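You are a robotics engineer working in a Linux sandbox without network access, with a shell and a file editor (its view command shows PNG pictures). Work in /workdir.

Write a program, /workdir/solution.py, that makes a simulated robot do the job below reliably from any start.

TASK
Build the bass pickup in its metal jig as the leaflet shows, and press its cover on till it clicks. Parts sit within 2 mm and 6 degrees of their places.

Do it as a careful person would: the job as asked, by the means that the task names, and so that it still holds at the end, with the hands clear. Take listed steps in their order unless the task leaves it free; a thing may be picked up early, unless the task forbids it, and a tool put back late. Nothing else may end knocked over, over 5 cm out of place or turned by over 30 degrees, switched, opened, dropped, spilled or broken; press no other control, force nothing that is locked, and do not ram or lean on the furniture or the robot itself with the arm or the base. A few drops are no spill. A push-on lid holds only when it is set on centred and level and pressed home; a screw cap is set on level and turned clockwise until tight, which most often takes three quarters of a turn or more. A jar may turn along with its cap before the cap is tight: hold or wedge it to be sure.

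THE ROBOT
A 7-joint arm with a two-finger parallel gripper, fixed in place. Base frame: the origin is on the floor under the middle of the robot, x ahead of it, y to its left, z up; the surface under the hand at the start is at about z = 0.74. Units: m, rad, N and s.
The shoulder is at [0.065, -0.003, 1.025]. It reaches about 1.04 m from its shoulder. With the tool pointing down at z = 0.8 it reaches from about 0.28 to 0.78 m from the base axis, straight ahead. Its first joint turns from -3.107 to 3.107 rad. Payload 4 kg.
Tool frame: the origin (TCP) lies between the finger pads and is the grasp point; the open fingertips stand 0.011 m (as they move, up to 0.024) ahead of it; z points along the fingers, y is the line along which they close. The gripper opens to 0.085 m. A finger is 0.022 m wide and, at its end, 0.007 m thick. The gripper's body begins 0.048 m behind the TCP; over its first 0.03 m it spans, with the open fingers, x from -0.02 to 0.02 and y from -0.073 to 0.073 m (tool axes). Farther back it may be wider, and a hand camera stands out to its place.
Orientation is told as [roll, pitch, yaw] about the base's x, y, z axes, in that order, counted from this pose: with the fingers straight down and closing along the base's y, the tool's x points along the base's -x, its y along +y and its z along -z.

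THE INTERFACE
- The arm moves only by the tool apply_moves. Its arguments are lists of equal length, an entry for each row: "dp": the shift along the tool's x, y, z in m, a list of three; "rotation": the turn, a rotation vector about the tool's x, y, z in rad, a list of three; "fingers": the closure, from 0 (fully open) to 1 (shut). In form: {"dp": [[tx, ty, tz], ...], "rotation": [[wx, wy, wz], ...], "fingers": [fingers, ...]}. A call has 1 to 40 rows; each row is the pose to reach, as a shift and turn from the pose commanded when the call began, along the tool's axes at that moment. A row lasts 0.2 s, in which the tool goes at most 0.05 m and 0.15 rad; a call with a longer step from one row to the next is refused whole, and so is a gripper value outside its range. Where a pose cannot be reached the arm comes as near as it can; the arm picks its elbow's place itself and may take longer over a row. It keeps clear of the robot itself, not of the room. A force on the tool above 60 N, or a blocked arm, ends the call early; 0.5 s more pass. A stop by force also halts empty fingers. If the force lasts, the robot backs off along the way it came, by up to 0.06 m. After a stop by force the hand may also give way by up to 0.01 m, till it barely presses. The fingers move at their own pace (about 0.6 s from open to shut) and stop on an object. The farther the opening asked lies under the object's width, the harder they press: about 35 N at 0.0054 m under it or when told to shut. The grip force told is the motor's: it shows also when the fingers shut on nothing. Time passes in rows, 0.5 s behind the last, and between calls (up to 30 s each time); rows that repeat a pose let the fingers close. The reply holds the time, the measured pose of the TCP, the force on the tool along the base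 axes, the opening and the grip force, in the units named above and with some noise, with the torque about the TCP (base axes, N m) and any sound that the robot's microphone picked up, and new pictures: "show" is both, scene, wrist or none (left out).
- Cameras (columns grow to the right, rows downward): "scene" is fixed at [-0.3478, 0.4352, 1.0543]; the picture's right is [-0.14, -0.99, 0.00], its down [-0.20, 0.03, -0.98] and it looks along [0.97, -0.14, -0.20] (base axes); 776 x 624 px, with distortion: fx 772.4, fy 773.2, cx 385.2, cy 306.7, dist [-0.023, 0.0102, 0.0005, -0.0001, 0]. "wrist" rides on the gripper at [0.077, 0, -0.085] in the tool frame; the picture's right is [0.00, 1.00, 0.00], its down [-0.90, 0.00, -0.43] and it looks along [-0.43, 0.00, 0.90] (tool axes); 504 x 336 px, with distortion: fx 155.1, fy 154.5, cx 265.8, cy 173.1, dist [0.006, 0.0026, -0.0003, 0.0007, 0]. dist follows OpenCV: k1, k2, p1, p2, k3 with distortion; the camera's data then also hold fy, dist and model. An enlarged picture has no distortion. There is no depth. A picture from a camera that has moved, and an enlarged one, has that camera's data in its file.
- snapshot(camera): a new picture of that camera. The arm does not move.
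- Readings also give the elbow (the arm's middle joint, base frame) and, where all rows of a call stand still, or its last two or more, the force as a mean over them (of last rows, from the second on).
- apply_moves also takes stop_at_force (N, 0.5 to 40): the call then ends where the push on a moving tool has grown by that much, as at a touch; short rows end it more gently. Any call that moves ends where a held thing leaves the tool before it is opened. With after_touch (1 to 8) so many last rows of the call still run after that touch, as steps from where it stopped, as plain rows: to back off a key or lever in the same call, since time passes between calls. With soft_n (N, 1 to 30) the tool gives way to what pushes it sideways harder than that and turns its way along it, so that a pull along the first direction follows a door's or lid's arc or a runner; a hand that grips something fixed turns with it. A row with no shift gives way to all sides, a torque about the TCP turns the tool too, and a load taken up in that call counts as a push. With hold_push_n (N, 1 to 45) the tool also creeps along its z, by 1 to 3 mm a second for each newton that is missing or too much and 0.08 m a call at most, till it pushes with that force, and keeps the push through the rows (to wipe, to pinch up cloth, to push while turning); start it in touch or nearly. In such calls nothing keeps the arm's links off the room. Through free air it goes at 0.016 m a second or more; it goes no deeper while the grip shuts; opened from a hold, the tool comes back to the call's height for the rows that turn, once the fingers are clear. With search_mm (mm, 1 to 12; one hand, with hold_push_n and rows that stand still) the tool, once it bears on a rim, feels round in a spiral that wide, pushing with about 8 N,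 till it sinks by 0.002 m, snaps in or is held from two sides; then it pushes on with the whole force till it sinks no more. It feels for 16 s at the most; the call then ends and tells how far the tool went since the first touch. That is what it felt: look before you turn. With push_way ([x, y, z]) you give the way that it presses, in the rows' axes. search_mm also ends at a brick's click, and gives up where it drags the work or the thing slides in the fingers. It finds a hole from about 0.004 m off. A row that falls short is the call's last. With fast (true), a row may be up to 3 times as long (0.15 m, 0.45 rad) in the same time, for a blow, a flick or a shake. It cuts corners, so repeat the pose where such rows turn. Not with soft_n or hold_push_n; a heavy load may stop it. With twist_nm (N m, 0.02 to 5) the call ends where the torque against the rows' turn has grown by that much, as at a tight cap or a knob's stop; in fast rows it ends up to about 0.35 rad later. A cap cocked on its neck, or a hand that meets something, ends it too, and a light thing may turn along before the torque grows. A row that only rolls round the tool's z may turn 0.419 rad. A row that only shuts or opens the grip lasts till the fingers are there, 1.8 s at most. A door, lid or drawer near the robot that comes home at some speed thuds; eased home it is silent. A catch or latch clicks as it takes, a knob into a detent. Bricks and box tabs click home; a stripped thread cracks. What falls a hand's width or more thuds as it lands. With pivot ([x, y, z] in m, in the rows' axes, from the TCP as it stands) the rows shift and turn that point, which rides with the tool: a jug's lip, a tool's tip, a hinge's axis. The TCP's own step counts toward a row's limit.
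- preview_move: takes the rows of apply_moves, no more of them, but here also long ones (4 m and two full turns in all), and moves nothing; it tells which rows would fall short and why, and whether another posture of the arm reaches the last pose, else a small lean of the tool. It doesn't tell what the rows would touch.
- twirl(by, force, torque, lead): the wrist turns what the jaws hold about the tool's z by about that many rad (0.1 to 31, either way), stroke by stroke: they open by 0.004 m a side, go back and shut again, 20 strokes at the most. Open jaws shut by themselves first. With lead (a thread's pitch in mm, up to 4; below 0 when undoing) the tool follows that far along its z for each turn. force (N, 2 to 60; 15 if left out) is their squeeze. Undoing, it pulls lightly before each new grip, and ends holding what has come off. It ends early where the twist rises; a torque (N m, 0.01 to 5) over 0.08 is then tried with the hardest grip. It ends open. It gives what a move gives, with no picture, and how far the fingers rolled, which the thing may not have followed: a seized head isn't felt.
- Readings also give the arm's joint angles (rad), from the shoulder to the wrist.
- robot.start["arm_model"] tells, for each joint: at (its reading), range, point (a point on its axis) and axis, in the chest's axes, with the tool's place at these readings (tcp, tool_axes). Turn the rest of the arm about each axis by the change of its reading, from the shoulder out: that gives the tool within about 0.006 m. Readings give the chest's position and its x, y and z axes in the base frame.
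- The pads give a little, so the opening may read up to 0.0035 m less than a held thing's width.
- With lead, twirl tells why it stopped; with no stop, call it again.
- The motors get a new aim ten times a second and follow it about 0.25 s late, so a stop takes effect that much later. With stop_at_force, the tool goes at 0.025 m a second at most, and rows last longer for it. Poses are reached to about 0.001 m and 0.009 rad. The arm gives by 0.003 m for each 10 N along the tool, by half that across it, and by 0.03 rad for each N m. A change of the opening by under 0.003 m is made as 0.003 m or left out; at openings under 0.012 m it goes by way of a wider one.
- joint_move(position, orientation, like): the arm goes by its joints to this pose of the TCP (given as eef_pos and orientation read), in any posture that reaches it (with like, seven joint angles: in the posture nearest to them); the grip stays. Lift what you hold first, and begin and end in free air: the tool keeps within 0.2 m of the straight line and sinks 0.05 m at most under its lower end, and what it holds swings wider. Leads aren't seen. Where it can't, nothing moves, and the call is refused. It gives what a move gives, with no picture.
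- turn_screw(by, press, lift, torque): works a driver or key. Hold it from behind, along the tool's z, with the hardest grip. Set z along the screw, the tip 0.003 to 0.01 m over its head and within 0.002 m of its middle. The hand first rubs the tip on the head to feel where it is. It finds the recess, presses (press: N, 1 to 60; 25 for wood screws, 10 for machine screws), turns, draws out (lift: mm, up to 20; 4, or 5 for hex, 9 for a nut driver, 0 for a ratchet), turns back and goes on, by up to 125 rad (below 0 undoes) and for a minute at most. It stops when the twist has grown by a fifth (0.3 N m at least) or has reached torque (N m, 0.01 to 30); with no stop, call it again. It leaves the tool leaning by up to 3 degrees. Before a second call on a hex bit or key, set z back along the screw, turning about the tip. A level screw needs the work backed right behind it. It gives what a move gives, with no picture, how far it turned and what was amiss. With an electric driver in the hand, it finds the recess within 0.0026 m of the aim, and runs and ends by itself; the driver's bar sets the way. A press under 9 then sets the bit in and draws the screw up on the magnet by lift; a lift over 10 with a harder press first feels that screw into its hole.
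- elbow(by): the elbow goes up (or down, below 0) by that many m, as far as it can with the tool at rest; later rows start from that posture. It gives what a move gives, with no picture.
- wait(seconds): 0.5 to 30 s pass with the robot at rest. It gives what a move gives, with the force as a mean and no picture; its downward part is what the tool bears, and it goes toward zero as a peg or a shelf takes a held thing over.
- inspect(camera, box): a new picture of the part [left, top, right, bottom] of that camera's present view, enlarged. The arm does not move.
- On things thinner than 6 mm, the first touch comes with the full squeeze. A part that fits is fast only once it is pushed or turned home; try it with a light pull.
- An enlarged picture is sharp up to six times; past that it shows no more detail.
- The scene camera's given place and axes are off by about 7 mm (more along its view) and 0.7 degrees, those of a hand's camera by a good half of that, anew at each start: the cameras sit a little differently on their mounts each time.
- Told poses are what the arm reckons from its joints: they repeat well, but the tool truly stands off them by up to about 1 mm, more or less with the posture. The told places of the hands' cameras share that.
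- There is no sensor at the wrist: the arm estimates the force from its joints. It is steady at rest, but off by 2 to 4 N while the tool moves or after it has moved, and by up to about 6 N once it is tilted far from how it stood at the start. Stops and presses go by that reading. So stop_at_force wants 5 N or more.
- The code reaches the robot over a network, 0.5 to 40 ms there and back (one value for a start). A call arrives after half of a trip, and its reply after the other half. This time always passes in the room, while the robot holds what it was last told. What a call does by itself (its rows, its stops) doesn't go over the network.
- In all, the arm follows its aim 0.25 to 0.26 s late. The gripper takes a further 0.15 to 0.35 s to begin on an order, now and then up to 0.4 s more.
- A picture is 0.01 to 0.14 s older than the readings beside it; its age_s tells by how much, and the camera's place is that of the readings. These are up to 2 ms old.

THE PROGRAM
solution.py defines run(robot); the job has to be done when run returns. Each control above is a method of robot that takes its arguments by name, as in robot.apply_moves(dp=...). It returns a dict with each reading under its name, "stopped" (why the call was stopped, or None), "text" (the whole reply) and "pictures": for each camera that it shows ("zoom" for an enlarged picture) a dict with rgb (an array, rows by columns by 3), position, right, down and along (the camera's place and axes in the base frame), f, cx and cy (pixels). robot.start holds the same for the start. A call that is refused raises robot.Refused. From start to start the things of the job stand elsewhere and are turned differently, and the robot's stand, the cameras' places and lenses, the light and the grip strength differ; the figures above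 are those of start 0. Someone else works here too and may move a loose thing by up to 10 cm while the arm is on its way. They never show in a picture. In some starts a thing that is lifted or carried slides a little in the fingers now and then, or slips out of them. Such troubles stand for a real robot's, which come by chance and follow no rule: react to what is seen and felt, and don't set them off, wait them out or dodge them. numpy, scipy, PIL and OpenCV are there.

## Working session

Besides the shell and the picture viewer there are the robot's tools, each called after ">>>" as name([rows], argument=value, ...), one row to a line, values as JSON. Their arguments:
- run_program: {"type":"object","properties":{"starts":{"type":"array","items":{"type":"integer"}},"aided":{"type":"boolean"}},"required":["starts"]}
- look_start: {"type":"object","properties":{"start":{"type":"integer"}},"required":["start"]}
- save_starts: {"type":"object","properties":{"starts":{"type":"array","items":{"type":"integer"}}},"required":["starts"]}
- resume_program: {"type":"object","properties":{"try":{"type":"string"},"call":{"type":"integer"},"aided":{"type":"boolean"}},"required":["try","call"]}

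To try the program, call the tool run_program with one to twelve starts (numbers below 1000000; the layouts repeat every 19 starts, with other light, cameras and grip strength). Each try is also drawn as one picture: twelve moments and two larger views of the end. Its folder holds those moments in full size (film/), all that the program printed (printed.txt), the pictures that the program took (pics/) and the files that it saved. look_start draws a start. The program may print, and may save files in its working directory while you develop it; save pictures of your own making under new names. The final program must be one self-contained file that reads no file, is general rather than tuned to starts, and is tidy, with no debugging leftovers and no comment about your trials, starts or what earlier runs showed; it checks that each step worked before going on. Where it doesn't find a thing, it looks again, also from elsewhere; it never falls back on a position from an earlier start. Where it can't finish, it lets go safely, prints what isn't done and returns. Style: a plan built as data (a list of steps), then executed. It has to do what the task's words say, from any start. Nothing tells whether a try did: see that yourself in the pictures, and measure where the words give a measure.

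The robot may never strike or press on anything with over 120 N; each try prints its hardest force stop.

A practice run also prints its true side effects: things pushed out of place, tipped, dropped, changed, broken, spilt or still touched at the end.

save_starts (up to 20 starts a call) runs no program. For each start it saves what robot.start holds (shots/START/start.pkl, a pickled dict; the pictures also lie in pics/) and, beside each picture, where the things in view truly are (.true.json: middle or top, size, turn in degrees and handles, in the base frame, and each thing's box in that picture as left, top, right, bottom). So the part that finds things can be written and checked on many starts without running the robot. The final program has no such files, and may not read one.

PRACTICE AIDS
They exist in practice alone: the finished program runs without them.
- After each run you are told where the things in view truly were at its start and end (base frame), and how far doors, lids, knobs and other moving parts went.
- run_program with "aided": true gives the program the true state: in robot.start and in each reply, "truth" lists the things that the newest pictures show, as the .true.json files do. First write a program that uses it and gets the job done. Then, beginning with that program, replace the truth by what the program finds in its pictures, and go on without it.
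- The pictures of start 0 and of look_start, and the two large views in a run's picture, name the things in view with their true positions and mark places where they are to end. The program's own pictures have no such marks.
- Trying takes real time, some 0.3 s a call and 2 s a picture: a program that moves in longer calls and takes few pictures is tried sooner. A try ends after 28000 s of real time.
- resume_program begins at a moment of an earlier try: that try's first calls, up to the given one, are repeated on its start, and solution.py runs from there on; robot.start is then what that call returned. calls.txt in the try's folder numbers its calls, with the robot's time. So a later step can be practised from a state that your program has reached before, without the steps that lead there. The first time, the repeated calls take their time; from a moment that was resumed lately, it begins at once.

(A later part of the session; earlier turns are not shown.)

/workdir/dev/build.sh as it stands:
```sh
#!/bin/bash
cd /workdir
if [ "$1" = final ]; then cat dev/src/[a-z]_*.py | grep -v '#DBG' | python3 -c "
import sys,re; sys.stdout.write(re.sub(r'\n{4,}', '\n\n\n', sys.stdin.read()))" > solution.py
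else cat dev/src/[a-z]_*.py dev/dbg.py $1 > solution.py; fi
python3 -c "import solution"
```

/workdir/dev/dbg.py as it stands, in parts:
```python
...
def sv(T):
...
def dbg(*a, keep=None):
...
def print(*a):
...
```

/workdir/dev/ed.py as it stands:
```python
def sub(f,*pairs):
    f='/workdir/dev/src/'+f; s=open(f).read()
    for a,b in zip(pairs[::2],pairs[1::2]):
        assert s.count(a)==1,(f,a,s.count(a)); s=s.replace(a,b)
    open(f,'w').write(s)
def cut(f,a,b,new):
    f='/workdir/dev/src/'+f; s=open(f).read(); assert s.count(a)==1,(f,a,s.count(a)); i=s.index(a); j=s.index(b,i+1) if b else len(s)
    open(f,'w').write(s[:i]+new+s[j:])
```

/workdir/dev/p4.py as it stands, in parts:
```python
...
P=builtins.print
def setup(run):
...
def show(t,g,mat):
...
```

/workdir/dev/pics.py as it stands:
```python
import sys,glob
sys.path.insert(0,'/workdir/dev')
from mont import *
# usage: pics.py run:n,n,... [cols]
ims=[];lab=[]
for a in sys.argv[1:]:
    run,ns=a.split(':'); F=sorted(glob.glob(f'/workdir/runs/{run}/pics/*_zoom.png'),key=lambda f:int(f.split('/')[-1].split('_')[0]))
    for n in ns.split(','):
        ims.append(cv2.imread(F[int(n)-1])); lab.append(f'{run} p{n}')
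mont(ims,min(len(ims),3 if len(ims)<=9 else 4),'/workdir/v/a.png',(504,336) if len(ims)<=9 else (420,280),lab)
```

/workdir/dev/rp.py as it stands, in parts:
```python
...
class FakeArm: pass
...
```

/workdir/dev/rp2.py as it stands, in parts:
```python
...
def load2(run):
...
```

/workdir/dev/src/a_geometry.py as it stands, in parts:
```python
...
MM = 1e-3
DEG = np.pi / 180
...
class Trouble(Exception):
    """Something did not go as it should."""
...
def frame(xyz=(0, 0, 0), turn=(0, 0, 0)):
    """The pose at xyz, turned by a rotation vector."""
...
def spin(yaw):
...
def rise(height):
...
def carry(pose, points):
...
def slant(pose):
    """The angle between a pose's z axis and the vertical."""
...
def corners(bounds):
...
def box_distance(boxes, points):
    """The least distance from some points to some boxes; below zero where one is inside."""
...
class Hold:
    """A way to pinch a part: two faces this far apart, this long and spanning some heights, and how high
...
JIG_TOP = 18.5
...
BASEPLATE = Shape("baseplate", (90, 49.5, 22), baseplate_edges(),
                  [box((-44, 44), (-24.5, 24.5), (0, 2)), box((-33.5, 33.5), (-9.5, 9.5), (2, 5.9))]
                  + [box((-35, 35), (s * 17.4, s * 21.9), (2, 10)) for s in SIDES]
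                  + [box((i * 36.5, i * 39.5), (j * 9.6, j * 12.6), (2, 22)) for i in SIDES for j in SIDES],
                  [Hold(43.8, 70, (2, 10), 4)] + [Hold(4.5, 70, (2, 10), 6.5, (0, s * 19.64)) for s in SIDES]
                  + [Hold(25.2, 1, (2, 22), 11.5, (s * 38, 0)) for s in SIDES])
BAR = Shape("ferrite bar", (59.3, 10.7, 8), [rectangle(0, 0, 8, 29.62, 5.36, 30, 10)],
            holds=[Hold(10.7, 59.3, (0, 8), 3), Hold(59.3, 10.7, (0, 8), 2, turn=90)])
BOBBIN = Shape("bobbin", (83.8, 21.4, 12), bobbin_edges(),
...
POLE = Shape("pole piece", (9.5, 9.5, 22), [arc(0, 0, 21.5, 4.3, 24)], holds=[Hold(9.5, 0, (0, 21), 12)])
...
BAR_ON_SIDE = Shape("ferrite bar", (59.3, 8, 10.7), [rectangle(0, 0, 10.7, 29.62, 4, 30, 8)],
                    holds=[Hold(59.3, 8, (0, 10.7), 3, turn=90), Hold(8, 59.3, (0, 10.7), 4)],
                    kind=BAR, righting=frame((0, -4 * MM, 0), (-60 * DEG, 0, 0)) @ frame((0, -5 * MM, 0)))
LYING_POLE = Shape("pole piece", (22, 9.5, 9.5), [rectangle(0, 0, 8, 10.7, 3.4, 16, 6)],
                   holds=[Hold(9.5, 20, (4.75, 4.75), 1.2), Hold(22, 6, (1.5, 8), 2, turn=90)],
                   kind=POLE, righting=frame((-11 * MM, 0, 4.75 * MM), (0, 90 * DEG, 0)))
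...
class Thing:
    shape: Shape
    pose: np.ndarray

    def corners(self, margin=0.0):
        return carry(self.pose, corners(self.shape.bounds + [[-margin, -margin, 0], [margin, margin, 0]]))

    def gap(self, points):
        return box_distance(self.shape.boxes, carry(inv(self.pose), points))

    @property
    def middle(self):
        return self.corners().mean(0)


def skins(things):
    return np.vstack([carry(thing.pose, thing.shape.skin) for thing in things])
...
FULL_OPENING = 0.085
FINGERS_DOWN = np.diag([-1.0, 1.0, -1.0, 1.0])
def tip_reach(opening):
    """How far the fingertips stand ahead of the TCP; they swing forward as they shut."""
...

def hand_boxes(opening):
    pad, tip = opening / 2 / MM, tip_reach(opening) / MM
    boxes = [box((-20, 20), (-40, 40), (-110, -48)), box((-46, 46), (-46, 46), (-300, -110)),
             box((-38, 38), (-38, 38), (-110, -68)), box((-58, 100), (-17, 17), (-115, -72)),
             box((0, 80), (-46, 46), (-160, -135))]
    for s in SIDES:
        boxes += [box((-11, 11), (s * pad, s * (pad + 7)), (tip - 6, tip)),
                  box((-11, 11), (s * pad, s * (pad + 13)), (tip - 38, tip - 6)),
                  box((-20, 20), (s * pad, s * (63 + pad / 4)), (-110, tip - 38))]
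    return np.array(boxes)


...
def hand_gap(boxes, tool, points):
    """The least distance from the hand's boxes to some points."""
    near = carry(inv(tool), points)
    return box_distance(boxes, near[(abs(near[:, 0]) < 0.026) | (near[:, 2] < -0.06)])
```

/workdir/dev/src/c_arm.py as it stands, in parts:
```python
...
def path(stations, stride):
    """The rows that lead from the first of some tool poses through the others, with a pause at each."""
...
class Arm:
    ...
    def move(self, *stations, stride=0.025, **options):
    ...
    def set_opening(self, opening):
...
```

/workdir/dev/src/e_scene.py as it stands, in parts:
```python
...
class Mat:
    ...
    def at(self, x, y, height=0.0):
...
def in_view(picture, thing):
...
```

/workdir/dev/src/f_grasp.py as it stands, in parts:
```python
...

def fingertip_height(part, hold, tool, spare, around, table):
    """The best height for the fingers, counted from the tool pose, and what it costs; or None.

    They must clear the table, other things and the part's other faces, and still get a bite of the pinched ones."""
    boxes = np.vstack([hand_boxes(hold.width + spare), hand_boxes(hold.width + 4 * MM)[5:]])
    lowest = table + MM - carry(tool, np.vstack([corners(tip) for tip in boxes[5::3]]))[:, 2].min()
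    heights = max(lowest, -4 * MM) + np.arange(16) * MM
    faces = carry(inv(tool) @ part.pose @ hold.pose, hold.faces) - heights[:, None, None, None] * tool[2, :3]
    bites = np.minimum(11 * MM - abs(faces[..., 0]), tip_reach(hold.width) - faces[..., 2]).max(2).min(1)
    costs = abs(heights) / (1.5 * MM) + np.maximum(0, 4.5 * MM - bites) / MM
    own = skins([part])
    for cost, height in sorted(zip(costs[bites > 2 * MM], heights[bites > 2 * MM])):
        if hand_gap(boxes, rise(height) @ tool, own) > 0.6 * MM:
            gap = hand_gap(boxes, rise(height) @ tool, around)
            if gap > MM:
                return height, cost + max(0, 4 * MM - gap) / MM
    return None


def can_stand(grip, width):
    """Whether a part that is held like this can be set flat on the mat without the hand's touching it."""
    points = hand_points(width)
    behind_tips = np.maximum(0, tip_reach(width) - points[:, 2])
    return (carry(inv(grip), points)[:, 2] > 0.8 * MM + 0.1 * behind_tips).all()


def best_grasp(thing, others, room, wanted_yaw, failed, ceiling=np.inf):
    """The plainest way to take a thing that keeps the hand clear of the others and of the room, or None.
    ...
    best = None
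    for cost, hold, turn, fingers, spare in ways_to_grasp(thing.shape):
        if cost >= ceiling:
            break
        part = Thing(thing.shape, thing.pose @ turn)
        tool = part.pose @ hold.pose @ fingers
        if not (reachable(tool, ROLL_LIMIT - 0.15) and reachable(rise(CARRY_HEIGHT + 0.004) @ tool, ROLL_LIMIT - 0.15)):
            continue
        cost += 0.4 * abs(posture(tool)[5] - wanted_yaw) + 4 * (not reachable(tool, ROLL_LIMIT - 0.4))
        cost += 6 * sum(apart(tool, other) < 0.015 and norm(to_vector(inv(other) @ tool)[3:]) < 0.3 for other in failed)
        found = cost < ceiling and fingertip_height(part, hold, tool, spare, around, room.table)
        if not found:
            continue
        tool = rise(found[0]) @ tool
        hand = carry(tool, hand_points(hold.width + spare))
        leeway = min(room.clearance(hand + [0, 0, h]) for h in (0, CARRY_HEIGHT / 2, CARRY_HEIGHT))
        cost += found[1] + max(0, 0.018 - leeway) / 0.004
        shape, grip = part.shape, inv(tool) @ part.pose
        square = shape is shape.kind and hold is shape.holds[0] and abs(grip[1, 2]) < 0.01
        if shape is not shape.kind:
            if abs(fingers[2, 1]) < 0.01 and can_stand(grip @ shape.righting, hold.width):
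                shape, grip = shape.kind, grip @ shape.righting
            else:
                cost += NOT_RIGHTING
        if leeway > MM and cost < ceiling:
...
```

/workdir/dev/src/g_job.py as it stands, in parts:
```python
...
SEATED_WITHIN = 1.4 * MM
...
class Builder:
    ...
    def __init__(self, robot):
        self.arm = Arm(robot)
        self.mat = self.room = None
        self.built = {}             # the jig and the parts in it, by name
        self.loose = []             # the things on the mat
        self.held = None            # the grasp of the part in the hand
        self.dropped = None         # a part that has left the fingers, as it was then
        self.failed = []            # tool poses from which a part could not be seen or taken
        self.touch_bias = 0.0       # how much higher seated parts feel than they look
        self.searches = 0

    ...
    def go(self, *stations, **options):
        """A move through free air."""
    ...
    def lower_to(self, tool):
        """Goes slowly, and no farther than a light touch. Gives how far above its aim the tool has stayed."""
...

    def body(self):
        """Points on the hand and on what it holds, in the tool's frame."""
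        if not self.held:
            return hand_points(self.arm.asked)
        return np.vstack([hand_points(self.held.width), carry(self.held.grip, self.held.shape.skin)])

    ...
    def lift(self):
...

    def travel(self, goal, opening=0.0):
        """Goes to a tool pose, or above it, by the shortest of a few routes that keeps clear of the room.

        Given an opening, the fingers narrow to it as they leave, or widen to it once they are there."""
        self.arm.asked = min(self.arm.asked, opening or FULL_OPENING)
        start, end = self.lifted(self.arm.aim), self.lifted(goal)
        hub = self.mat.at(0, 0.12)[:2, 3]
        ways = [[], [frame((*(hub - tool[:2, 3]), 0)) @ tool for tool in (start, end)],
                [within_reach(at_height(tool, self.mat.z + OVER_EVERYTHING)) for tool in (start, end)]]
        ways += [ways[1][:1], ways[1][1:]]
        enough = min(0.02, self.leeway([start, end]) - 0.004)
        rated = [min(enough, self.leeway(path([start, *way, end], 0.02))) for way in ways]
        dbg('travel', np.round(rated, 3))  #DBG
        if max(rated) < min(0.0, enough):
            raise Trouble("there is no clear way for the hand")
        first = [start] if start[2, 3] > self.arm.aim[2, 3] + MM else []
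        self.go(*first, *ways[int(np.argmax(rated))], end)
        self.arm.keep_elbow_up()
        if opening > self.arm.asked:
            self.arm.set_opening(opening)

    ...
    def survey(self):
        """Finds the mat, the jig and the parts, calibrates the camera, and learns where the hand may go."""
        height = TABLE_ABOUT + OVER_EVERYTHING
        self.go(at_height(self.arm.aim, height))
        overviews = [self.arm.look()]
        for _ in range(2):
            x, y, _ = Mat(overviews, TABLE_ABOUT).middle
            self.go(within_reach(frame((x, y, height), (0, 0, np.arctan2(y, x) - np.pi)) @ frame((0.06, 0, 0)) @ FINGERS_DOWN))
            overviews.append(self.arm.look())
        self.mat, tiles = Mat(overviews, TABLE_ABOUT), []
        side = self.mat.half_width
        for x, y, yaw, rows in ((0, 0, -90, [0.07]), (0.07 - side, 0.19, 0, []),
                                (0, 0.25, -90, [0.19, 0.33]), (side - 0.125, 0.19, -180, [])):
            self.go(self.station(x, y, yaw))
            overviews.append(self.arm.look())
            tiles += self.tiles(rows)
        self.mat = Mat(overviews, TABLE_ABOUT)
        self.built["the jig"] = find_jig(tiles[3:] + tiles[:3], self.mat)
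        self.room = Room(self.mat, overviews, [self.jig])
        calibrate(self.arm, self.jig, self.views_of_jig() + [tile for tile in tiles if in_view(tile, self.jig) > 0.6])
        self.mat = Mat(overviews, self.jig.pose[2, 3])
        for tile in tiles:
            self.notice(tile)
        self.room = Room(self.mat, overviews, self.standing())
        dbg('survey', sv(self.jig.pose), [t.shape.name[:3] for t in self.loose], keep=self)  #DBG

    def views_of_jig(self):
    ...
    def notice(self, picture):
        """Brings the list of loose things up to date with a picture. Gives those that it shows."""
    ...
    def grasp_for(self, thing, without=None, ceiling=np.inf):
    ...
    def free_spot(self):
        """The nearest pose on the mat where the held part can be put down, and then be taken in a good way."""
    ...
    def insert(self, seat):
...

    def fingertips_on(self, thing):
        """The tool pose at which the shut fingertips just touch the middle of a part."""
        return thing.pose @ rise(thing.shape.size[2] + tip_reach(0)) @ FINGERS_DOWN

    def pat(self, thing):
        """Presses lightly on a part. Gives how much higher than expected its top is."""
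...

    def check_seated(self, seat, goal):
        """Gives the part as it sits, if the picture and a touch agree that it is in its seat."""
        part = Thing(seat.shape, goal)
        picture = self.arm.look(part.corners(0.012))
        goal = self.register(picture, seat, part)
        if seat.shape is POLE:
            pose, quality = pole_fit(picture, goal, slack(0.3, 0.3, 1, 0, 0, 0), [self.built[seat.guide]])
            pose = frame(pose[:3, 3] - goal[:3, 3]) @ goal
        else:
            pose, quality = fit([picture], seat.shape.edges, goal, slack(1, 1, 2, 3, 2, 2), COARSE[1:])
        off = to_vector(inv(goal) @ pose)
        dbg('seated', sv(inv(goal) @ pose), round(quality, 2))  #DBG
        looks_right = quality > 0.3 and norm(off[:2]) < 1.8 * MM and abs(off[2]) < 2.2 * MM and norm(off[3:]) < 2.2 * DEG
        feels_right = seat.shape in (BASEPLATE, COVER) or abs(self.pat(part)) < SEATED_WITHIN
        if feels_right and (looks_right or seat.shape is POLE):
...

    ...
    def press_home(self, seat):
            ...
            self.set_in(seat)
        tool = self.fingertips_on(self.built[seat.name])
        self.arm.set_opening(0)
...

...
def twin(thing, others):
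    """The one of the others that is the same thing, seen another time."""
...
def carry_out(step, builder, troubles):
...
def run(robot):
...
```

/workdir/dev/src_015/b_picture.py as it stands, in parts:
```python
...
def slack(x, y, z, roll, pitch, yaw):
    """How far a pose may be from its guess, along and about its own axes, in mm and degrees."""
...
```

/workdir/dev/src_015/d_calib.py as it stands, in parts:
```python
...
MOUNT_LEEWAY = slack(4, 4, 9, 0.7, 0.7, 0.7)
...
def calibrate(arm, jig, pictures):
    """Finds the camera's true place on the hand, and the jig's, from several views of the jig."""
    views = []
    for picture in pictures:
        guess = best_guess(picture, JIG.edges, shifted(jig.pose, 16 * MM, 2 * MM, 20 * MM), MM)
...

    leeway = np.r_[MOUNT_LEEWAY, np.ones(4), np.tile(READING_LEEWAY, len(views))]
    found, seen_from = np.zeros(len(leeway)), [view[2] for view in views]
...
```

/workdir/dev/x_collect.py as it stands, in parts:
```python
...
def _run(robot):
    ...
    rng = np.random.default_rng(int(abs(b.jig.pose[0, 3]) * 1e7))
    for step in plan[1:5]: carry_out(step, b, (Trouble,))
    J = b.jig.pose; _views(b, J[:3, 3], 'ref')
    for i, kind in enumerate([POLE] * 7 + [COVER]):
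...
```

>>> run_program(starts=[4,10,9,7], aided=true)

```text
start 4: the program ran to its end; ended at 1512 s after 161 calls; force stops 0; side effects: bass magnet is still touched; picture: runs/019_start4/film.png
truly, at the start (base frame, m): brass baseplate middle [0.319, 0.562, 0.751], turned -42.0 degrees; grey ferrite bar middle [0.257, 0.369, 0.744], turned -28.0 degrees; wound bobbin middle [0.366, 0.269, 0.746], turned 127.0 degrees; wound bobbin middle [0.217, 0.424, 0.746], turned 32.0 degrees; steel pole piece middle [0.58, 0.181, 0.751], turned 14.0 degrees; steel pole piece middle [0.407, 0.284, 0.751], turned 22.0 degrees; steel pole piece middle [0.437, 0.156, 0.751], turned -66.0 degrees; steel pole piece middle [0.392, 0.519, 0.751], turned 80.0 degrees; steel pole piece middle [0.627, 0.382, 0.751], turned -121.0 degrees; steel pole piece middle [0.256, 0.312, 0.751], turned -130.0 degrees; steel pole piece middle [0.399, 0.152, 0.751], turned -118.0 degrees; steel pole piece middle [0.28, 0.259, 0.751], turned -108.0 degrees; cream bass pickup cover middle [0.53, 0.457, 0.751], turned 155.0 degrees; hand brush middle [0.05, 0.594, 0.889], turned -43.0 degrees; pole block middle [0.501, 0.253, 0.748], turned -45.0 degrees
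truly, at the end (base frame, m): brass baseplate middle [0.319, 0.562, 0.751], turned -42.0 degrees; grey ferrite bar middle [0.257, 0.369, 0.796], turned -29.0 degrees; wound bobbin middle [0.366, 0.269, 0.746], turned 127.0 degrees; wound bobbin middle [0.217, 0.424, 0.746], turned 32.0 degrees; steel pole piece middle [0.58, 0.181, 0.751], turned 14.0 degrees; steel pole piece middle [0.407, 0.284, 0.751], turned 22.0 degrees; steel pole piece middle [0.437, 0.156, 0.751], turned -66.0 degrees; steel pole piece middle [0.392, 0.519, 0.751], turned 80.0 degrees; steel pole piece middle [0.256, 0.312, 0.751], turned -130.0 degrees; steel pole piece middle [0.399, 0.152, 0.751], turned -118.0 degrees; steel pole piece middle [0.28, 0.259, 0.751], turned -108.0 degrees; cream bass pickup cover middle [0.53, 0.457, 0.751], turned 155.0 degrees; pole block middle [0.501, 0.253, 0.748], turned -45.0 degrees; hand brush middle [0.05, 0.594, 0.889], turned -43.0 degrees; bass pickup leaflet middle [0.657, 0.566, 0.873], turned -42.0 degrees
Trying to set in the baseplate: no baseplate is where the hand can take it.
Trying to set in the baseplate: no baseplate is where the hand can take it.
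Trying to set in the baseplate: no baseplate is where the hand can take it.
Trying to set in the baseplate: no baseplate is where the hand can take it.
Trying to set in the baseplate: no baseplate is where the hand can take it.
"solution.py", line 1338, in set_in
    if self.held and self.held.shape is seat.shape and self.release_height(seat) is not None:
                                                       ~~~~~~~~~~~~~~~~~~~^^^^^^
  File "solution.py", line 1251, in release_height
    tool = seat.on(self.built[seat.guide].pose) @ inv(self.held.grip)
                   ~~~~~~~~~~^^^^^^^^^^^^
KeyError: 'the baseplate'

start 10: the program ran to its end; ended at 1089 s after 159 calls; force stops 0; side effects: bass magnet is still touched; picture: runs/019_start10/film.png
truly, at the start (base frame, m): brass baseplate middle [0.462, 0.631, 0.751], turned 144.0 degrees; grey ferrite bar middle [0.36, 0.722, 0.744], turned 178.0 degrees; wound bobbin middle [0.315, 0.636, 0.746], turned 74.0 degrees; wound bobbin middle [0.195, 0.594, 0.746], turned -131.0 degrees; steel pole piece middle [0.414, 0.413, 0.751], turned 31.0 degrees; steel pole piece middle [0.586, 0.467, 0.751], turned 40.0 degrees; steel pole piece middle [0.519, 0.567, 0.751], turned -94.0 degrees; steel pole piece middle [0.29, 0.363, 0.751], turned 56.0 degrees; steel pole piece middle [0.522, 0.335, 0.751], turned -87.0 degrees; steel pole piece middle [0.252, 0.68, 0.751], turned 84.0 degrees; steel pole piece middle [0.241, 0.449, 0.751], turned -81.0 degrees; steel pole piece middle [0.4, 0.353, 0.751], turned -63.0 degrees; cream bass pickup cover middle [0.34, 0.455, 0.751], turned -94.0 degrees; pole block middle [0.5, 0.395, 0.748], turned -45.0 degrees
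truly, at the end (base frame, m): brass baseplate middle [0.462, 0.631, 0.751], turned 144.0 degrees; grey ferrite bar middle [0.36, 0.723, 0.796], turned 177.0 degrees; wound bobbin middle [0.315, 0.636, 0.746], turned 74.0 degrees; wound bobbin middle [0.195, 0.594, 0.746], turned -131.0 degrees; steel pole piece middle [0.414, 0.413, 0.751], turned 31.0 degrees; steel pole piece middle [0.586, 0.467, 0.751], turned 40.0 degrees; steel pole piece middle [0.519, 0.567, 0.751], turned -94.0 degrees; steel pole piece middle [0.29, 0.363, 0.751], turned 56.0 degrees; steel pole piece middle [0.522, 0.335, 0.751], turned -87.0 degrees; steel pole piece middle [0.252, 0.68, 0.751], turned 84.0 degrees; steel pole piece middle [0.241, 0.449, 0.751], turned -81.0 degrees; steel pole piece middle [0.4, 0.353, 0.751], turned -63.0 degrees; cream bass pickup cover middle [0.34, 0.455, 0.751], turned -94.0 degrees; bass pickup leaflet middle [0.587, 0.727, 0.873], turned -44.0 degrees; hand brush middle [0.049, 0.735, 0.889], turned -43.0 degrees; pole block middle [0.5, 0.395, 0.748], turned -45.0 degrees
Trying to set in the baseplate: no baseplate is where the hand can take it.
Trying to set in the baseplate: no baseplate is where the hand can take it.
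Trying to set in the baseplate: no baseplate is where the hand can take it.
Trying to set in the baseplate: no baseplate is where the hand can take it.
Trying to set in the baseplate: no baseplate is where the hand can take it.
"solution.py", line 1338, in set_in
    if self.held and self.held.shape is seat.shape and self.release_height(seat) is not None:
                                                       ~~~~~~~~~~~~~~~~~~~^^^^^^
  File "solution.py", line 1251, in release_height
    tool = seat.on(self.built[seat.guide].pose) @ inv(self.held.grip)
                   ~~~~~~~~~~^^^^^^^^^^^^
KeyError: 'the baseplate'

start 9: the program ran to its end; ended at 1360 s after 142 calls; force stops 0; side effects: bass magnet is still touched; picture: runs/019_start9/film.png
truly, at the start (base frame, m): brass baseplate middle [0.268, 0.448, 0.751], turned -62.0 degrees; grey ferrite bar middle [0.155, 0.467, 0.744], turned -78.0 degrees; wound bobbin middle [0.467, 0.568, 0.746], turned 23.0 degrees; wound bobbin middle [0.349, 0.292, 0.746], turned 144.0 degrees; steel pole piece middle [0.397, 0.417, 0.751], turned 146.0 degrees; steel pole piece middle [0.312, 0.62, 0.751], turned -28.0 degrees; steel pole piece middle [0.527, 0.259, 0.751], turned -73.0 degrees; steel pole piece middle [0.502, 0.52, 0.751], turned -34.0 degrees; steel pole piece middle [0.613, 0.451, 0.751], turned 86.0 degrees; steel pole piece middle [0.479, 0.46, 0.751], turned 96.0 degrees; steel pole piece middle [0.419, 0.605, 0.751], turned -84.0 degrees; steel pole piece middle [0.441, 0.557, 0.751], turned -53.0 degrees; cream bass pickup cover middle [0.623, 0.32, 0.751], turned -23.0 degrees; pole block middle [0.465, 0.359, 0.748], turned -45.0 degrees; hand brush middle [0.014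, 0.7, 0.889], turned -43.0 degrees; bass pickup leaflet middle [0.598, 0.689, 0.873], turned -40.0 degrees
truly, at the end (base frame, m): brass baseplate middle [0.268, 0.448, 0.751], turned -62.0 degrees; grey ferrite bar middle [0.154, 0.467, 0.796], turned -78.0 degrees; wound bobbin middle [0.467, 0.568, 0.746], turned 23.0 degrees; wound bobbin middle [0.349, 0.292, 0.746], turned 144.0 degrees; steel pole piece middle [0.397, 0.417, 0.751], turned 146.0 degrees; steel pole piece middle [0.312, 0.62, 0.751], turned -28.0 degrees; steel pole piece middle [0.527, 0.259, 0.751], turned -73.0 degrees; steel pole piece middle [0.613, 0.451, 0.751], turned 86.0 degrees; steel pole piece middle [0.479, 0.46, 0.751], turned 96.0 degrees; steel pole piece middle [0.419, 0.605, 0.751], turned -84.0 degrees; steel pole piece middle [0.441, 0.557, 0.751], turned -53.0 degrees; cream bass pickup cover middle [0.623, 0.32, 0.751], turned -23.0 degrees; hand brush middle [0.014, 0.7, 0.889], turned -43.0 degrees; pole block middle [0.465, 0.359, 0.748], turned -45.0 degrees
Trying to set in the baseplate: no baseplate is where the hand can take it.
Trying to set in the baseplate: no baseplate is where the hand can take it.
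Trying to set in the baseplate: no baseplate is where the hand can take it.
Trying to set in the baseplate: no baseplate is where the hand can take it.
Trying to set in the baseplate: no baseplate is where the hand can take it.
"solution.py", line 1338, in set_in
    if self.held and self.held.shape is seat.shape and self.release_height(seat) is not None:
                                                       ~~~~~~~~~~~~~~~~~~~^^^^^^
  File "solution.py", line 1251, in release_height
    tool = seat.on(self.built[seat.guide].pose) @ inv(self.held.grip)
                   ~~~~~~~~~~^^^^^^^^^^^^
KeyError: 'the baseplate'

start 7: the program ran to its end; ended at 1164 s after 203 calls; force stops 0; side effects: bass coil0 is still touched; picture: runs/019_start7/film.png
truly, at the start (base frame, m): brass baseplate middle [0.539, 0.363, 0.751], turned -49.0 degrees; grey ferrite bar middle [0.215, 0.4, 0.744], turned -106.0 degrees; wound bobbin middle [0.346, 0.258, 0.746], turned 115.0 degrees; wound bobbin middle [0.256, 0.315, 0.746], turned 118.0 degrees; steel pole piece middle [0.343, 0.133, 0.751], turned -167.0 degrees; steel pole piece middle [0.595, 0.232, 0.751], turned -9.0 degrees; steel pole piece middle [0.474, 0.408, 0.751], turned 144.0 degrees; steel pole piece middle [0.434, 0.033, 0.751], turned 176.0 degrees; steel pole piece middle [0.558, 0.269, 0.751], turned 99.0 degrees; steel pole piece middle [0.609, 0.103, 0.751], turned 35.0 degrees; steel pole piece middle [0.396, 0.061, 0.751], turned -101.0 degrees; cream bass pickup cover middle [0.639, 0.28, 0.751], turned -40.0 degrees; hand brush middle [0.085, 0.488, 0.889], turned -43.0 degrees; pole block middle [0.536, 0.147, 0.748], turned -45.0 degrees
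truly, at the end (base frame, m): brass baseplate middle [0.539, 0.363, 0.751], turned -49.0 degrees; grey ferrite bar middle [0.199, 0.395, 0.744], turned -105.0 degrees; wound bobbin middle [0.347, 0.258, 0.798], turned 115.0 degrees; wound bobbin middle [0.256, 0.315, 0.746], turned 118.0 degrees; steel pole piece middle [0.343, 0.133, 0.751], turned -167.0 degrees; steel pole piece middle [0.595, 0.232, 0.751], turned -9.0 degrees; steel pole piece middle [0.408, 0.415, 0.751], turned 3.0 degrees; steel pole piece middle [0.474, 0.408, 0.751], turned 144.0 degrees; steel pole piece middle [0.434, 0.033, 0.751], turned 176.0 degrees; steel pole piece middle [0.558, 0.269, 0.751], turned 99.0 degrees; steel pole piece middle [0.609, 0.103, 0.751], turned 35.0 degrees; steel pole piece middle [0.396, 0.061, 0.751], turned -101.0 degrees; cream bass pickup cover middle [0.639, 0.28, 0.751], turned -40.0 degrees; pole block middle [0.536, 0.147, 0.748], turned -45.0 degrees; hand brush middle [0.085, 0.488, 0.889], turned -43.0 degrees; bass pickup leaflet middle [0.633, 0.527, 0.873], turned -38.0 degrees
Trying to set in the baseplate: no baseplate is where the hand can take it.
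Trying to set in the baseplate: no baseplate is where the hand can take it.
Trying to set in the baseplate: no baseplate is where the hand can take it.
Trying to set in the baseplate: no baseplate is where the hand can take it.
Trying to set in the baseplate: no baseplate is where the hand can take it.
Trying to set in the ferrite bar: the fingers did not close on the ferrite bar.
Trying to set in the ferrite bar: the fingers did not close on the ferrite bar.
Trying to set in the ferrite bar: no ferrite bar is where the hand can take it.
Trying to set in the ferrite bar: no ferrite bar is where the hand can take it.
Trying to set in the ferrite bar: no ferrite bar is where the hand can take it.
"solution.py", line 1338, in set_in
    if self.held and self.held.shape is seat.shape and self.release_height(seat) is not None:
                                                       ~~~~~~~~~~~~~~~~~~~^^^^^^
  File "solution.py", line 1251, in release_height
    tool = seat.on(self.built[seat.guide].pose) @ inv(self.held.grip)
                   ~~~~~~~~~~^^^^^^^^^^^^
KeyError: 'the baseplate'
```

```bash
cd /workdir && grep -v -e travel -e strays runs/019_start7/dbg.txt | cut -c1-170 | grep -A14 'set in the ferrite bar$' | head -24
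```

```text
(no output)
```

```bash
cd /workdir && grep -v -e travel -e strays runs/019_start7/dbg.txt | cut -c1-170 | grep -A3 'look ferr' | head -24
```

```text
[142/p71] look ferrite bar [215.04 400.24 741.53  -0.     0.    74.58] [-0.66 -1.8 ]
[142/p71] pick [   4.91    0.     25.04  104.09 -104.09  -37.89] cost 23.0 open 71 slant 40
[146/p71] shut 0.0 [ 1.1 -1.3  3. ] [-0.93  0.43 -1.52 -0.01 -0.11 -0.02]
[147/p71] PRINT Trying to set in the ferrite bar: the fingers did not close on the ferrite bar.
[152/p72] look ferrite bar [216.59 399.12 741.    -0.    -0.    74.3 ] [-0.53  7.87]
[152/p72] pick [ -6.37   0.    24.92 -98.86  98.86 -44.01] cost 29.0 open 71 slant 48
[156/p72] shut 0.0 [ 1.   0.1 -2.1] [ 1.05 -0.09 -0.82  0.17 -0.1  -0.15]
[157/p72] PRINT Trying to set in the ferrite bar: the fingers did not close on the ferrite bar.
[160/p73] look ferrite bar [208.87 400.75 741.26  -0.    -0.    74.59] [-8.35  6.93]
[172/p82] PRINT Trying to set in the ferrite bar: no ferrite bar is where the hand can take it.
[184/p91] PRINT Trying to set in the ferrite bar: no ferrite bar is where the hand can take it.
[196/p100] PRINT Trying to set in the ferrite bar: no ferrite bar is where the hand can take it.
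```

```bash
cd /workdir && python3 dev/pics.py 019_start7:71,72,73 && cat > dev/t1.py <<'E'
from rp2 import *
import builtins
D,pic,mat,jig,over=load2('019_start7'); builtins.print(mat.z)
for c in (141,145,146,147,152,155,156,157):
    tr=next((tr for cc,tr in D['truth'] if cc>=c),[]); tr=tr['things'] if isinstance(tr,dict) else tr
    builtins.print(c,[(t['centre'],t['yaw'],t['foot_top_z']) for t in tr if 'ferr' in t['name']])
E
python3 dev/t1.py
```

```text
0.7413148397460245
141 [([0.215, 0.4, 0.744], -106.0, [0.74, 0.748])]
145 [([0.215, 0.4, 0.744], -106.0, [0.74, 0.748])]
146 [([0.208, 0.401, 0.744], -106.0, [0.74, 0.748])]
147 [([0.208, 0.401, 0.744], -106.0, [0.74, 0.748])]
152 [([0.208, 0.401, 0.744], -106.0, [0.74, 0.748])]
155 [([0.208, 0.401, 0.744], -106.0, [0.74, 0.748])]
156 [([0.199, 0.395, 0.744], -105.0, [0.74, 0.748])]
157 [([0.199, 0.395, 0.744], -105.0, [0.74, 0.748])]
```

View /workdir/v/a.png

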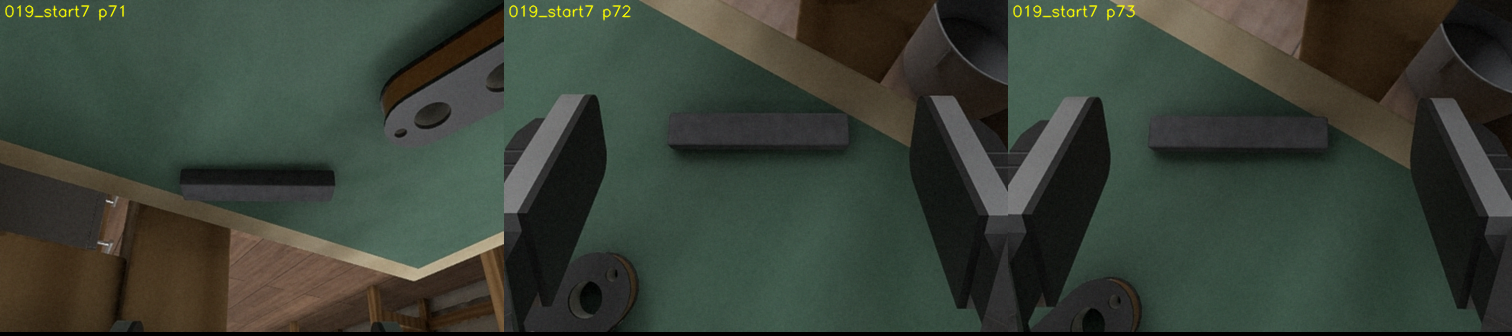

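```bash
cd /workdir && python3 - <<'E'
import sys; sys.path.insert(0,'dev')
from ed import *
sub('a_geometry.py','''    @property
    def middle(self):
        return self.corners().mean(0)
''','''    @property
    def middle(self):
        return carry(self.pose, (0, 0, 2 * MM))
''','Hold(59.3, 10.7, (0, 8), 2, turn=90)','Hold(59.3, 3, (0, 7.5), 2, turn=90)',
'Hold(59.3, 8, (0, 10.7), 3, turn=90)','Hold(59.3, 2, (0, 10), 3, turn=90)',
'Hold(22, 6, (1.5, 8), 2, turn=90)','Hold(22, 2, (1, 8), 2, turn=90)',
'Hold(9.5, 20, (4.75, 4.75), 1.2)','Hold(9.5, 20, (4.75, 4.75), 0.5)')
sub('f_grasp.py','lowest = table + MM - carry','lowest = table + 0.3 * MM - carry',
'''    for cost, height in sorted(zip(costs[bites > 2 * MM], heights[bites > 2 * MM])):
        if hand_gap(boxes, rise(height) @ tool, own) > 0.6 * MM:''','''    for cost, height, bite in sorted(zip(costs, heights, bites)):
        if bite > 2.5 * MM and hand_gap(boxes, rise(height) @ tool, own) > 0.6 * MM:''',
'''    heights = max(lowest, -4 * MM) + np.arange(16) * MM''','''    heights = np.unique(np.maximum(lowest, np.arange(-4, 14, 0.5) * MM))''')
sub('d_calib.py','''from several views of the jig."""''','''from several views of the jig.

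    The jig's height is known already."""''',
'leeway = np.r_[MOUNT_LEEWAY, np.ones(4),','leeway = np.r_[MOUNT_LEEWAY, slack(20, 20, 0.02, 0, 0, 5)[[0, 1, 2, 5]],')
sub('g_job.py','''        calibrate(self.arm, self.jig, self.views_of_jig() + [tile for tile in tiles if in_view(tile, self.jig) > 0.6])
''','''        views = self.views_of_jig() + [tile for tile in tiles if in_view(tile, self.jig) > 0.6]
        plate = self.jig.pose @ rise(JIG_TOP * MM)
        self.travel(fingertips_on(plate), 0)
        self.jig.pose = rise(self.touch(plate, doubt=0.015)) @ self.jig.pose
        calibrate(self.arm, self.jig, views)
''',
'''        self.touch_bias = 0.0       # how much higher seated parts feel than they look
''','',
'''abs(self.pat(part)) < SEATED_WITHIN''','''abs(self.touch(part.top)) < SEATED_WITHIN''',
'''tool = self.fingertips_on(self.built[seat.name])''','''tool = fingertips_on(self.built[seat.name].top)''',
'''    def travel(self, goal, opening=0.0):''','''    def travel(self, goal, opening=None):''',
'''        self.arm.asked = min(self.arm.asked, opening or FULL_OPENING)
''','''        opening = self.arm.asked if opening is None else opening
        self.arm.asked = min(self.arm.asked, opening)
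''',
'''    def body(self):''','''    def touch(self, place, doubt=2 * MM):
        """Presses lightly on a level face with the shut fingertips. Gives how much higher than expected it is."""
        tool = fingertips_on(place)
        self.arm.set_opening(0)
        self.lower_to(rise(-doubt) @ tool)
        self.arm.move(rise(-3 * MM) @ self.arm.pose, stride=0.002, in_touch=True)
        excess = self.arm.pose[2, 3] - tool[2, 3]
        dbg('touch', round(excess / MM, 2), self.arm.force)  #DBG
        self.go(rise(excess + 0.012) @ tool, stride=0.006)
        return excess

    def body(self):''')
cut('g_job.py','    def fingertips_on(self','    def check_seated','')
sub('a_geometry.py','''    @property
    def middle(self):''','''    @property
    def top(self):
        return self.pose @ rise(self.shape.size[2])

    @property
    def middle(self):''',
'''def hand_boxes(opening):''','''def fingertips_on(place):
    """The tool pose at which the shut fingertips just touch a place from above."""
    return place @ rise(tip_reach(0)) @ FINGERS_DOWN


def hand_boxes(opening):''')
E
python3 - <<'E'
s=open('/workdir/dev/x_collect.py').read()
s=s.replace("""    for step in plan[1:5]: carry_out(step, b, (Trouble,))
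""","""    for pitch in (0, 48):
        spot = b.jig.pose @ rise(JIG_TOP * MM); a = pitch * DEG
        tool = spot @ rise(0.011 * np.sin(a)) @ frame(turn=(0, a, 0)) @ rise(tip_reach(0)) @ FINGERS_DOWN
        b.travel(tool, 0); b.lower_to(rise(-3 * MM) @ tool); b.arm.move(rise(-2 * MM) @ b.arm.pose, stride=0.002, in_touch=True)
        dbg('TIP', pitch, round((b.arm.pose[2, 3] - tool[2, 3]) / MM, 2), b.arm.force); b.lift()
    for step in plan[1:5]:
        step.tries = 3
        if not carry_out(step, b, (Trouble,)): return
""")
open('/workdir/dev/x_collect.py','w').write(s)
E
dev/build.sh dev/x_collect.py; python3 dev/p4.py 015_start0 015_start2 015_start7 015_start18 | cut -d'|' -f1
```

```text
== 015_start0 hw 0.343 depth 0.774
  base [-253.  349.] r 0.826 c16.9 sl14 yaw-164 w4+12 reach0.702 sq0 
== 015_start2 hw 0.343 depth 0.775
  pole [115. 337.] r 0.813 c5.5 sl16 yaw-3 w10+12 reach0.698 sq1 
  base [-56. 331.] r 0.792 c9.0 sl4 yaw-41 w4+12 reach0.711 sq0 
  ferr [-309.  192.] r 0.706 c21.8 sl40 yaw-90 w11+12 reach0.482 sq0 
== 015_start7 hw 0.343 depth 0.774
  ferr [-319.  125.] r 0.455 c28.8 sl48 yaw-16 w59+12 reach0.515 sq0 
== 015_start18 hw 0.343 depth 0.776
  base [-125.  339.] r 0.801 c11.1 sl8 yaw-38 w4+12 reach0.697 sq0 
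  bobb [-285.  187.] r 0.677 c5.1 sl8 yaw-238 w21+12 reach0.623 sq1 
```

```bash
cd /workdir && python3 - <<'E'
import sys; sys.path.insert(0,'dev')
from ed import *
sub('g_job.py','''        self.jig.pose = rise(self.touch(plate, doubt=0.015)) @ self.jig.pose
''','''        excess = self.touch(plate, doubt=0.015)
        if abs(excess) > 0.015:
            raise Trouble("the jig is not where it was seen")
        self.jig.pose = rise(excess) @ self.jig.pose
''')
E
dev/build.sh dev/x_collect.py; cat > dev/t2.py <<'E'
from p4 import *
D,pic,mat,jig,over,T,room=setup('019_start4')
class B(Builder):
    def __init__(s): s.mat,s.room,s.built,s.loose,s.failed,s.held=mat,room,{'the jig':jig},T,[],None
b=B(); t=next(t for t in T if t.shape is BASEPLATE); P(twin(t,b.notice(pic(25))) is not None)
b.arm=FakeArm()
for shape in (BASEPLATE,BAR_ON_SIDE,LYING_POLE):
    th=Thing(shape,mat.at(-.15,.1)@spin(.4)) if shape is not BASEPLATE else t
    t0=time.time(); g=b.grasp_for(th); b.held=g; b.arm.pose=b.arm.aim=g.tool; t1=time.time()
    s=b.free_spot(); P(shape.name,show(th,g,mat),g.shape is shape.kind,sv(inv(mat.pose)@s),round(slant(s@inv(g.grip))/DEG),round(t1-t0,1),round(time.time()-t1,1))
E
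python3 dev/t2.py
```

```text
True
baseplate c23.5 sl11 yaw-222 w25+12 reach0.557 sq0 True [-220.  190.    0.    0.    0.  180.] 11 171.8 1.0
ferrite bar c39.1 sl16 yaw-112 w59+12 reach0.526 sq0 False [-120.  130.    0.    0.    0.  135.] 16 23.6 60.5
pole piece c39.5 sl8 yaw-112 w22+6 reach0.488 sq0 False [-160.  130.    0.   -0.   -0. -135.] 8 3.8 4.4
```

```bash
cd /workdir && python3 - <<'E'
import sys; sys.path.insert(0,'dev')
from ed import *
cut('f_grasp.py','def fingertip_height(','def can_stand','''def fingertip_height(part, hold, tool, spare, around, table):
    """The best height for the fingers, counted from the tool pose, and what it costs; or None.

    They must clear the table, other things and the part's other faces, and still get a bite of the pinched ones."""
    boxes = np.vstack([hand_boxes(hold.width + spare), hand_boxes(hold.width + 4 * MM)[5:]])
    lowest = table + 0.3 * MM - carry(tool, np.vstack([corners(tip) for tip in boxes[5::3]]))[:, 2].min()
    heights = np.unique(np.maximum(lowest, np.arange(-4, 14) * MM))
    faces = carry(inv(tool) @ part.pose @ hold.pose, hold.faces) - heights[:, None, None, None] * tool[2, :3]
    bites = np.minimum(11 * MM - abs(faces[..., 0]), tip_reach(hold.width) - faces[..., 2]).max(2).min(1)
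    found = []
    for height, bite in zip(heights[bites > 2.5 * MM][::-1], bites[bites > 2.5 * MM][::-1]):
        gap = hand_gap(boxes, rise(height) @ tool, around)
        if gap < MM or hand_gap(boxes, rise(height) @ tool, skins([part])) < 0.6 * MM:
            break
        found.append((abs(height) / (1.5 * MM) + max(0, 4.5 * MM - bite) / MM + max(0, 4 * MM - gap) / MM, height))
    return min(found, default=None)


''')
sub('f_grasp.py','tool = rise(found[0]) @ tool','tool = rise(found[1]) @ tool','cost += found[1] +','cost += found[0] +',
'''The best height for the fingers, counted from the tool pose, and what it costs; or None.''','''The cost of the best height for the fingers, and that height, counted from the tool pose; or None.''',
'''        cost += 0.4 * abs(posture''','''        rights = thing.shape.kind is not thing.shape and abs(fingers[2, 1]) < 0.01 and slant(fingers) > 0.1
        cost += 0.4 * abs(posture''' if False else '''        cost += 0.4 * abs(posture''')
sub('a_geometry.py','''    near = carry(inv(tool), points)
    return box_distance(boxes, near[(abs(near[:, 0]) < 0.026) | (near[:, 2] < -0.06)])''','''    near = carry(inv(tool), points)
    by_fingers = (abs(near) < [0.026, 0.09, 0.06]).all(1) & (near[:, 2] < 0.032)
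    return box_distance(boxes, near[by_fingers | (near[:, 2] < -0.06)])''',
'''def hand_boxes(opening):''','''@functools.lru_cache(256)
def hand_boxes(opening):''')
E
dev/build.sh dev/x_collect.py; sed -i 's/b=B(); t=next.*/b=B(); t=next(t for t in T if t.shape is BASEPLATE)/; s/mat.at(-.15,.1)/mat.at(-.02,.06)/' dev/t2.py; python3 dev/t2.py;  time python3 dev/p4.py 015_start0 015_start2 015_start7 015_start18 | cut -d'|' -f1
```

```text
baseplate c8.0 sl8 yaw-222 w44+12 reach0.605 sq1 True [-240.  190.    0.    0.    0.  180.] 8 2.5 1.2
ferrite bar c33.7 sl0 yaw-22 w8+12 reach0.375 sq0 False [-80.  70.   0.   0.   0. -45.] 0 4.7 3.3
pole piece c36.8 sl0 yaw-112 w22+6 reach0.375 sq0 False [-100.  110.    0.    0.    0.  180.] 0 1.9 38.8
== 015_start0 hw 0.343 depth 0.774
  base [-253.  349.] r 0.826 c17.0 sl14 yaw-164 w4+12 reach0.702 sq0 
== 015_start2 hw 0.343 depth 0.775
  pole [115. 337.] r 0.813 c5.5 sl16 yaw-3 w10+12 reach0.698 sq1 
  base [-56. 331.] r 0.792 c9.2 sl4 yaw-41 w4+12 reach0.711 sq0 
  ferr [-309.  192.] r 0.706 c21.8 sl40 yaw-90 w11+12 reach0.482 sq0 
== 015_start7 hw 0.343 depth 0.774
  ferr [-319.  125.] r 0.455 c28.8 sl48 yaw-16 w59+12 reach0.515 sq0 
== 015_start18 hw 0.343 depth 0.776
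  base [-125.  339.] r 0.801 c11.1 sl8 yaw-38 w4+12 reach0.697 sq0 
  bobb [-285.  187.] r 0.677 c5.1 sl8 yaw-238 w21+12 reach0.623 sq1 
real	0m15.606s
user	0m16.017s
sys	0m0.173s
```

```bash
cd /workdir && cat > dev/t3.py <<'E'
from p4 import *
import cProfile,pstats
D,pic,mat,jig,over,T,room=setup('019_start4')
for shape in (BAR_ON_SIDE,LYING_POLE):
    for xy in ((-.15,.1),(0,.25)):
        out=[]
        for yaw in range(0,180,45):
            th=Thing(shape,mat.at(*xy)@spin(yaw*DEG)); t0=time.time()
            g=best_grasp(th,[Thing(POLE,mat.at(.3,.4))],room,-45*DEG,[],25)
            out.append(f'c{g.cost:.0f} sl{slant(g.tool)/DEG:.0f}>{slant(g.grip)/DEG:.0f} x{g.grip[0,3]*1e3:.0f} {time.time()-t0:.1f}s' if g else 'NONE')
        P(shape.name,xy,out)
t=next(t for t in T if t.shape is BASEPLATE)
cProfile.run('best_grasp(t,[o for o in T+[jig] if o is not t],room,-45*DEG,[])','v/prof'); pstats.Stats('v/prof').sort_stats('cumtime').print_stats(9)
E
python3 dev/t3.py | cut -c1-170 | grep -v '^$'
```

```text
ferrite bar (-0.15, 0.1) ['NONE', 'c13 sl24>36 x10 1.8s', 'c9 sl24>36 x10 0.8s', 'c13 sl24>36 x10 1.8s']
ferrite bar (0, 0.25) ['NONE', 'c9 sl24>36 x10 0.8s', 'c9 sl24>36 x10 0.7s', 'c10 sl24>36 x10 0.9s']
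pole piece (-0.15, 0.1) ['NONE', 'c23 sl48>42 x5 2.0s', 'NONE', 'NONE']
pole piece (0, 0.25) ['c19 sl48>42 x5 1.7s', 'NONE', 'NONE', 'c23 sl48>42 x5 2.3s']
Fri Dec 25 19:03:08 2026    v/prof
         861711 function calls (861126 primitive calls) in 2.472 seconds
   Ordered by: cumulative time
   List reduced from 163 to 9 due to restriction <9>
   ncalls  tottime  percall  cumtime  percall filename:lineno(function)
        1    0.000    0.000    2.472    2.472 {built-in method builtins.exec}
        1    0.000    0.000    2.472    2.472 <string>:1(<module>)
        1    0.009    0.009    2.472    2.472 /workdir/solution.py:946(best_grasp)
      252    0.046    0.000    1.438    0.006 /workdir/solution.py:921(fingertip_height)
     1962    0.075    0.000    1.300    0.001 /workdir/solution.py:296(hand_gap)
     2547    0.345    0.000    1.117    0.000 /workdir/solution.py:94(box_distance)
    11000    0.802    0.000    0.802    0.000 {method 'reduce' of 'numpy.ufunc' objects}
        1    0.097    0.097    0.617    0.617 /workdir/solution.py:905(ways_to_grasp)
    52609    0.151    0.000    0.564    0.000 /workdir/solution.py:29(frame)
```

```bash
cd /workdir && python3 - <<'E'
import sys; sys.path.insert(0,'dev')
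from ed import *
sub('f_grasp.py','''        found.append((abs(height) / (1.5 * MM) + max(0, 4.5 * MM - bite) / MM + max(0, 4 * MM - gap) / MM, height))''',
'''        cost = abs(height - max(0, lowest)) / 1.5 + max(0, 4.5 * MM - bite) + max(0, 4 * MM - gap)
        found.append((cost / MM, height))''')
E
dev/build.sh dev/x_collect.py; python3 dev/t3.py | head -4
```

```text
ferrite bar (-0.15, 0.1) ['NONE', 'c12 sl24>36 x10 1.3s', 'c8 sl24>36 x10 0.6s', 'c12 sl24>36 x10 1.4s']
ferrite bar (0, 0.25) ['NONE', 'c8 sl24>36 x10 0.7s', 'c8 sl24>36 x10 0.6s', 'c9 sl24>36 x10 0.7s']
pole piece (-0.15, 0.1) ['NONE', 'c18 sl48>42 x5 1.6s', 'NONE', 'NONE']
pole piece (0, 0.25) ['c13 sl48>42 x5 1.0s', 'NONE', 'NONE', 'c18 sl48>42 x5 1.9s']
```

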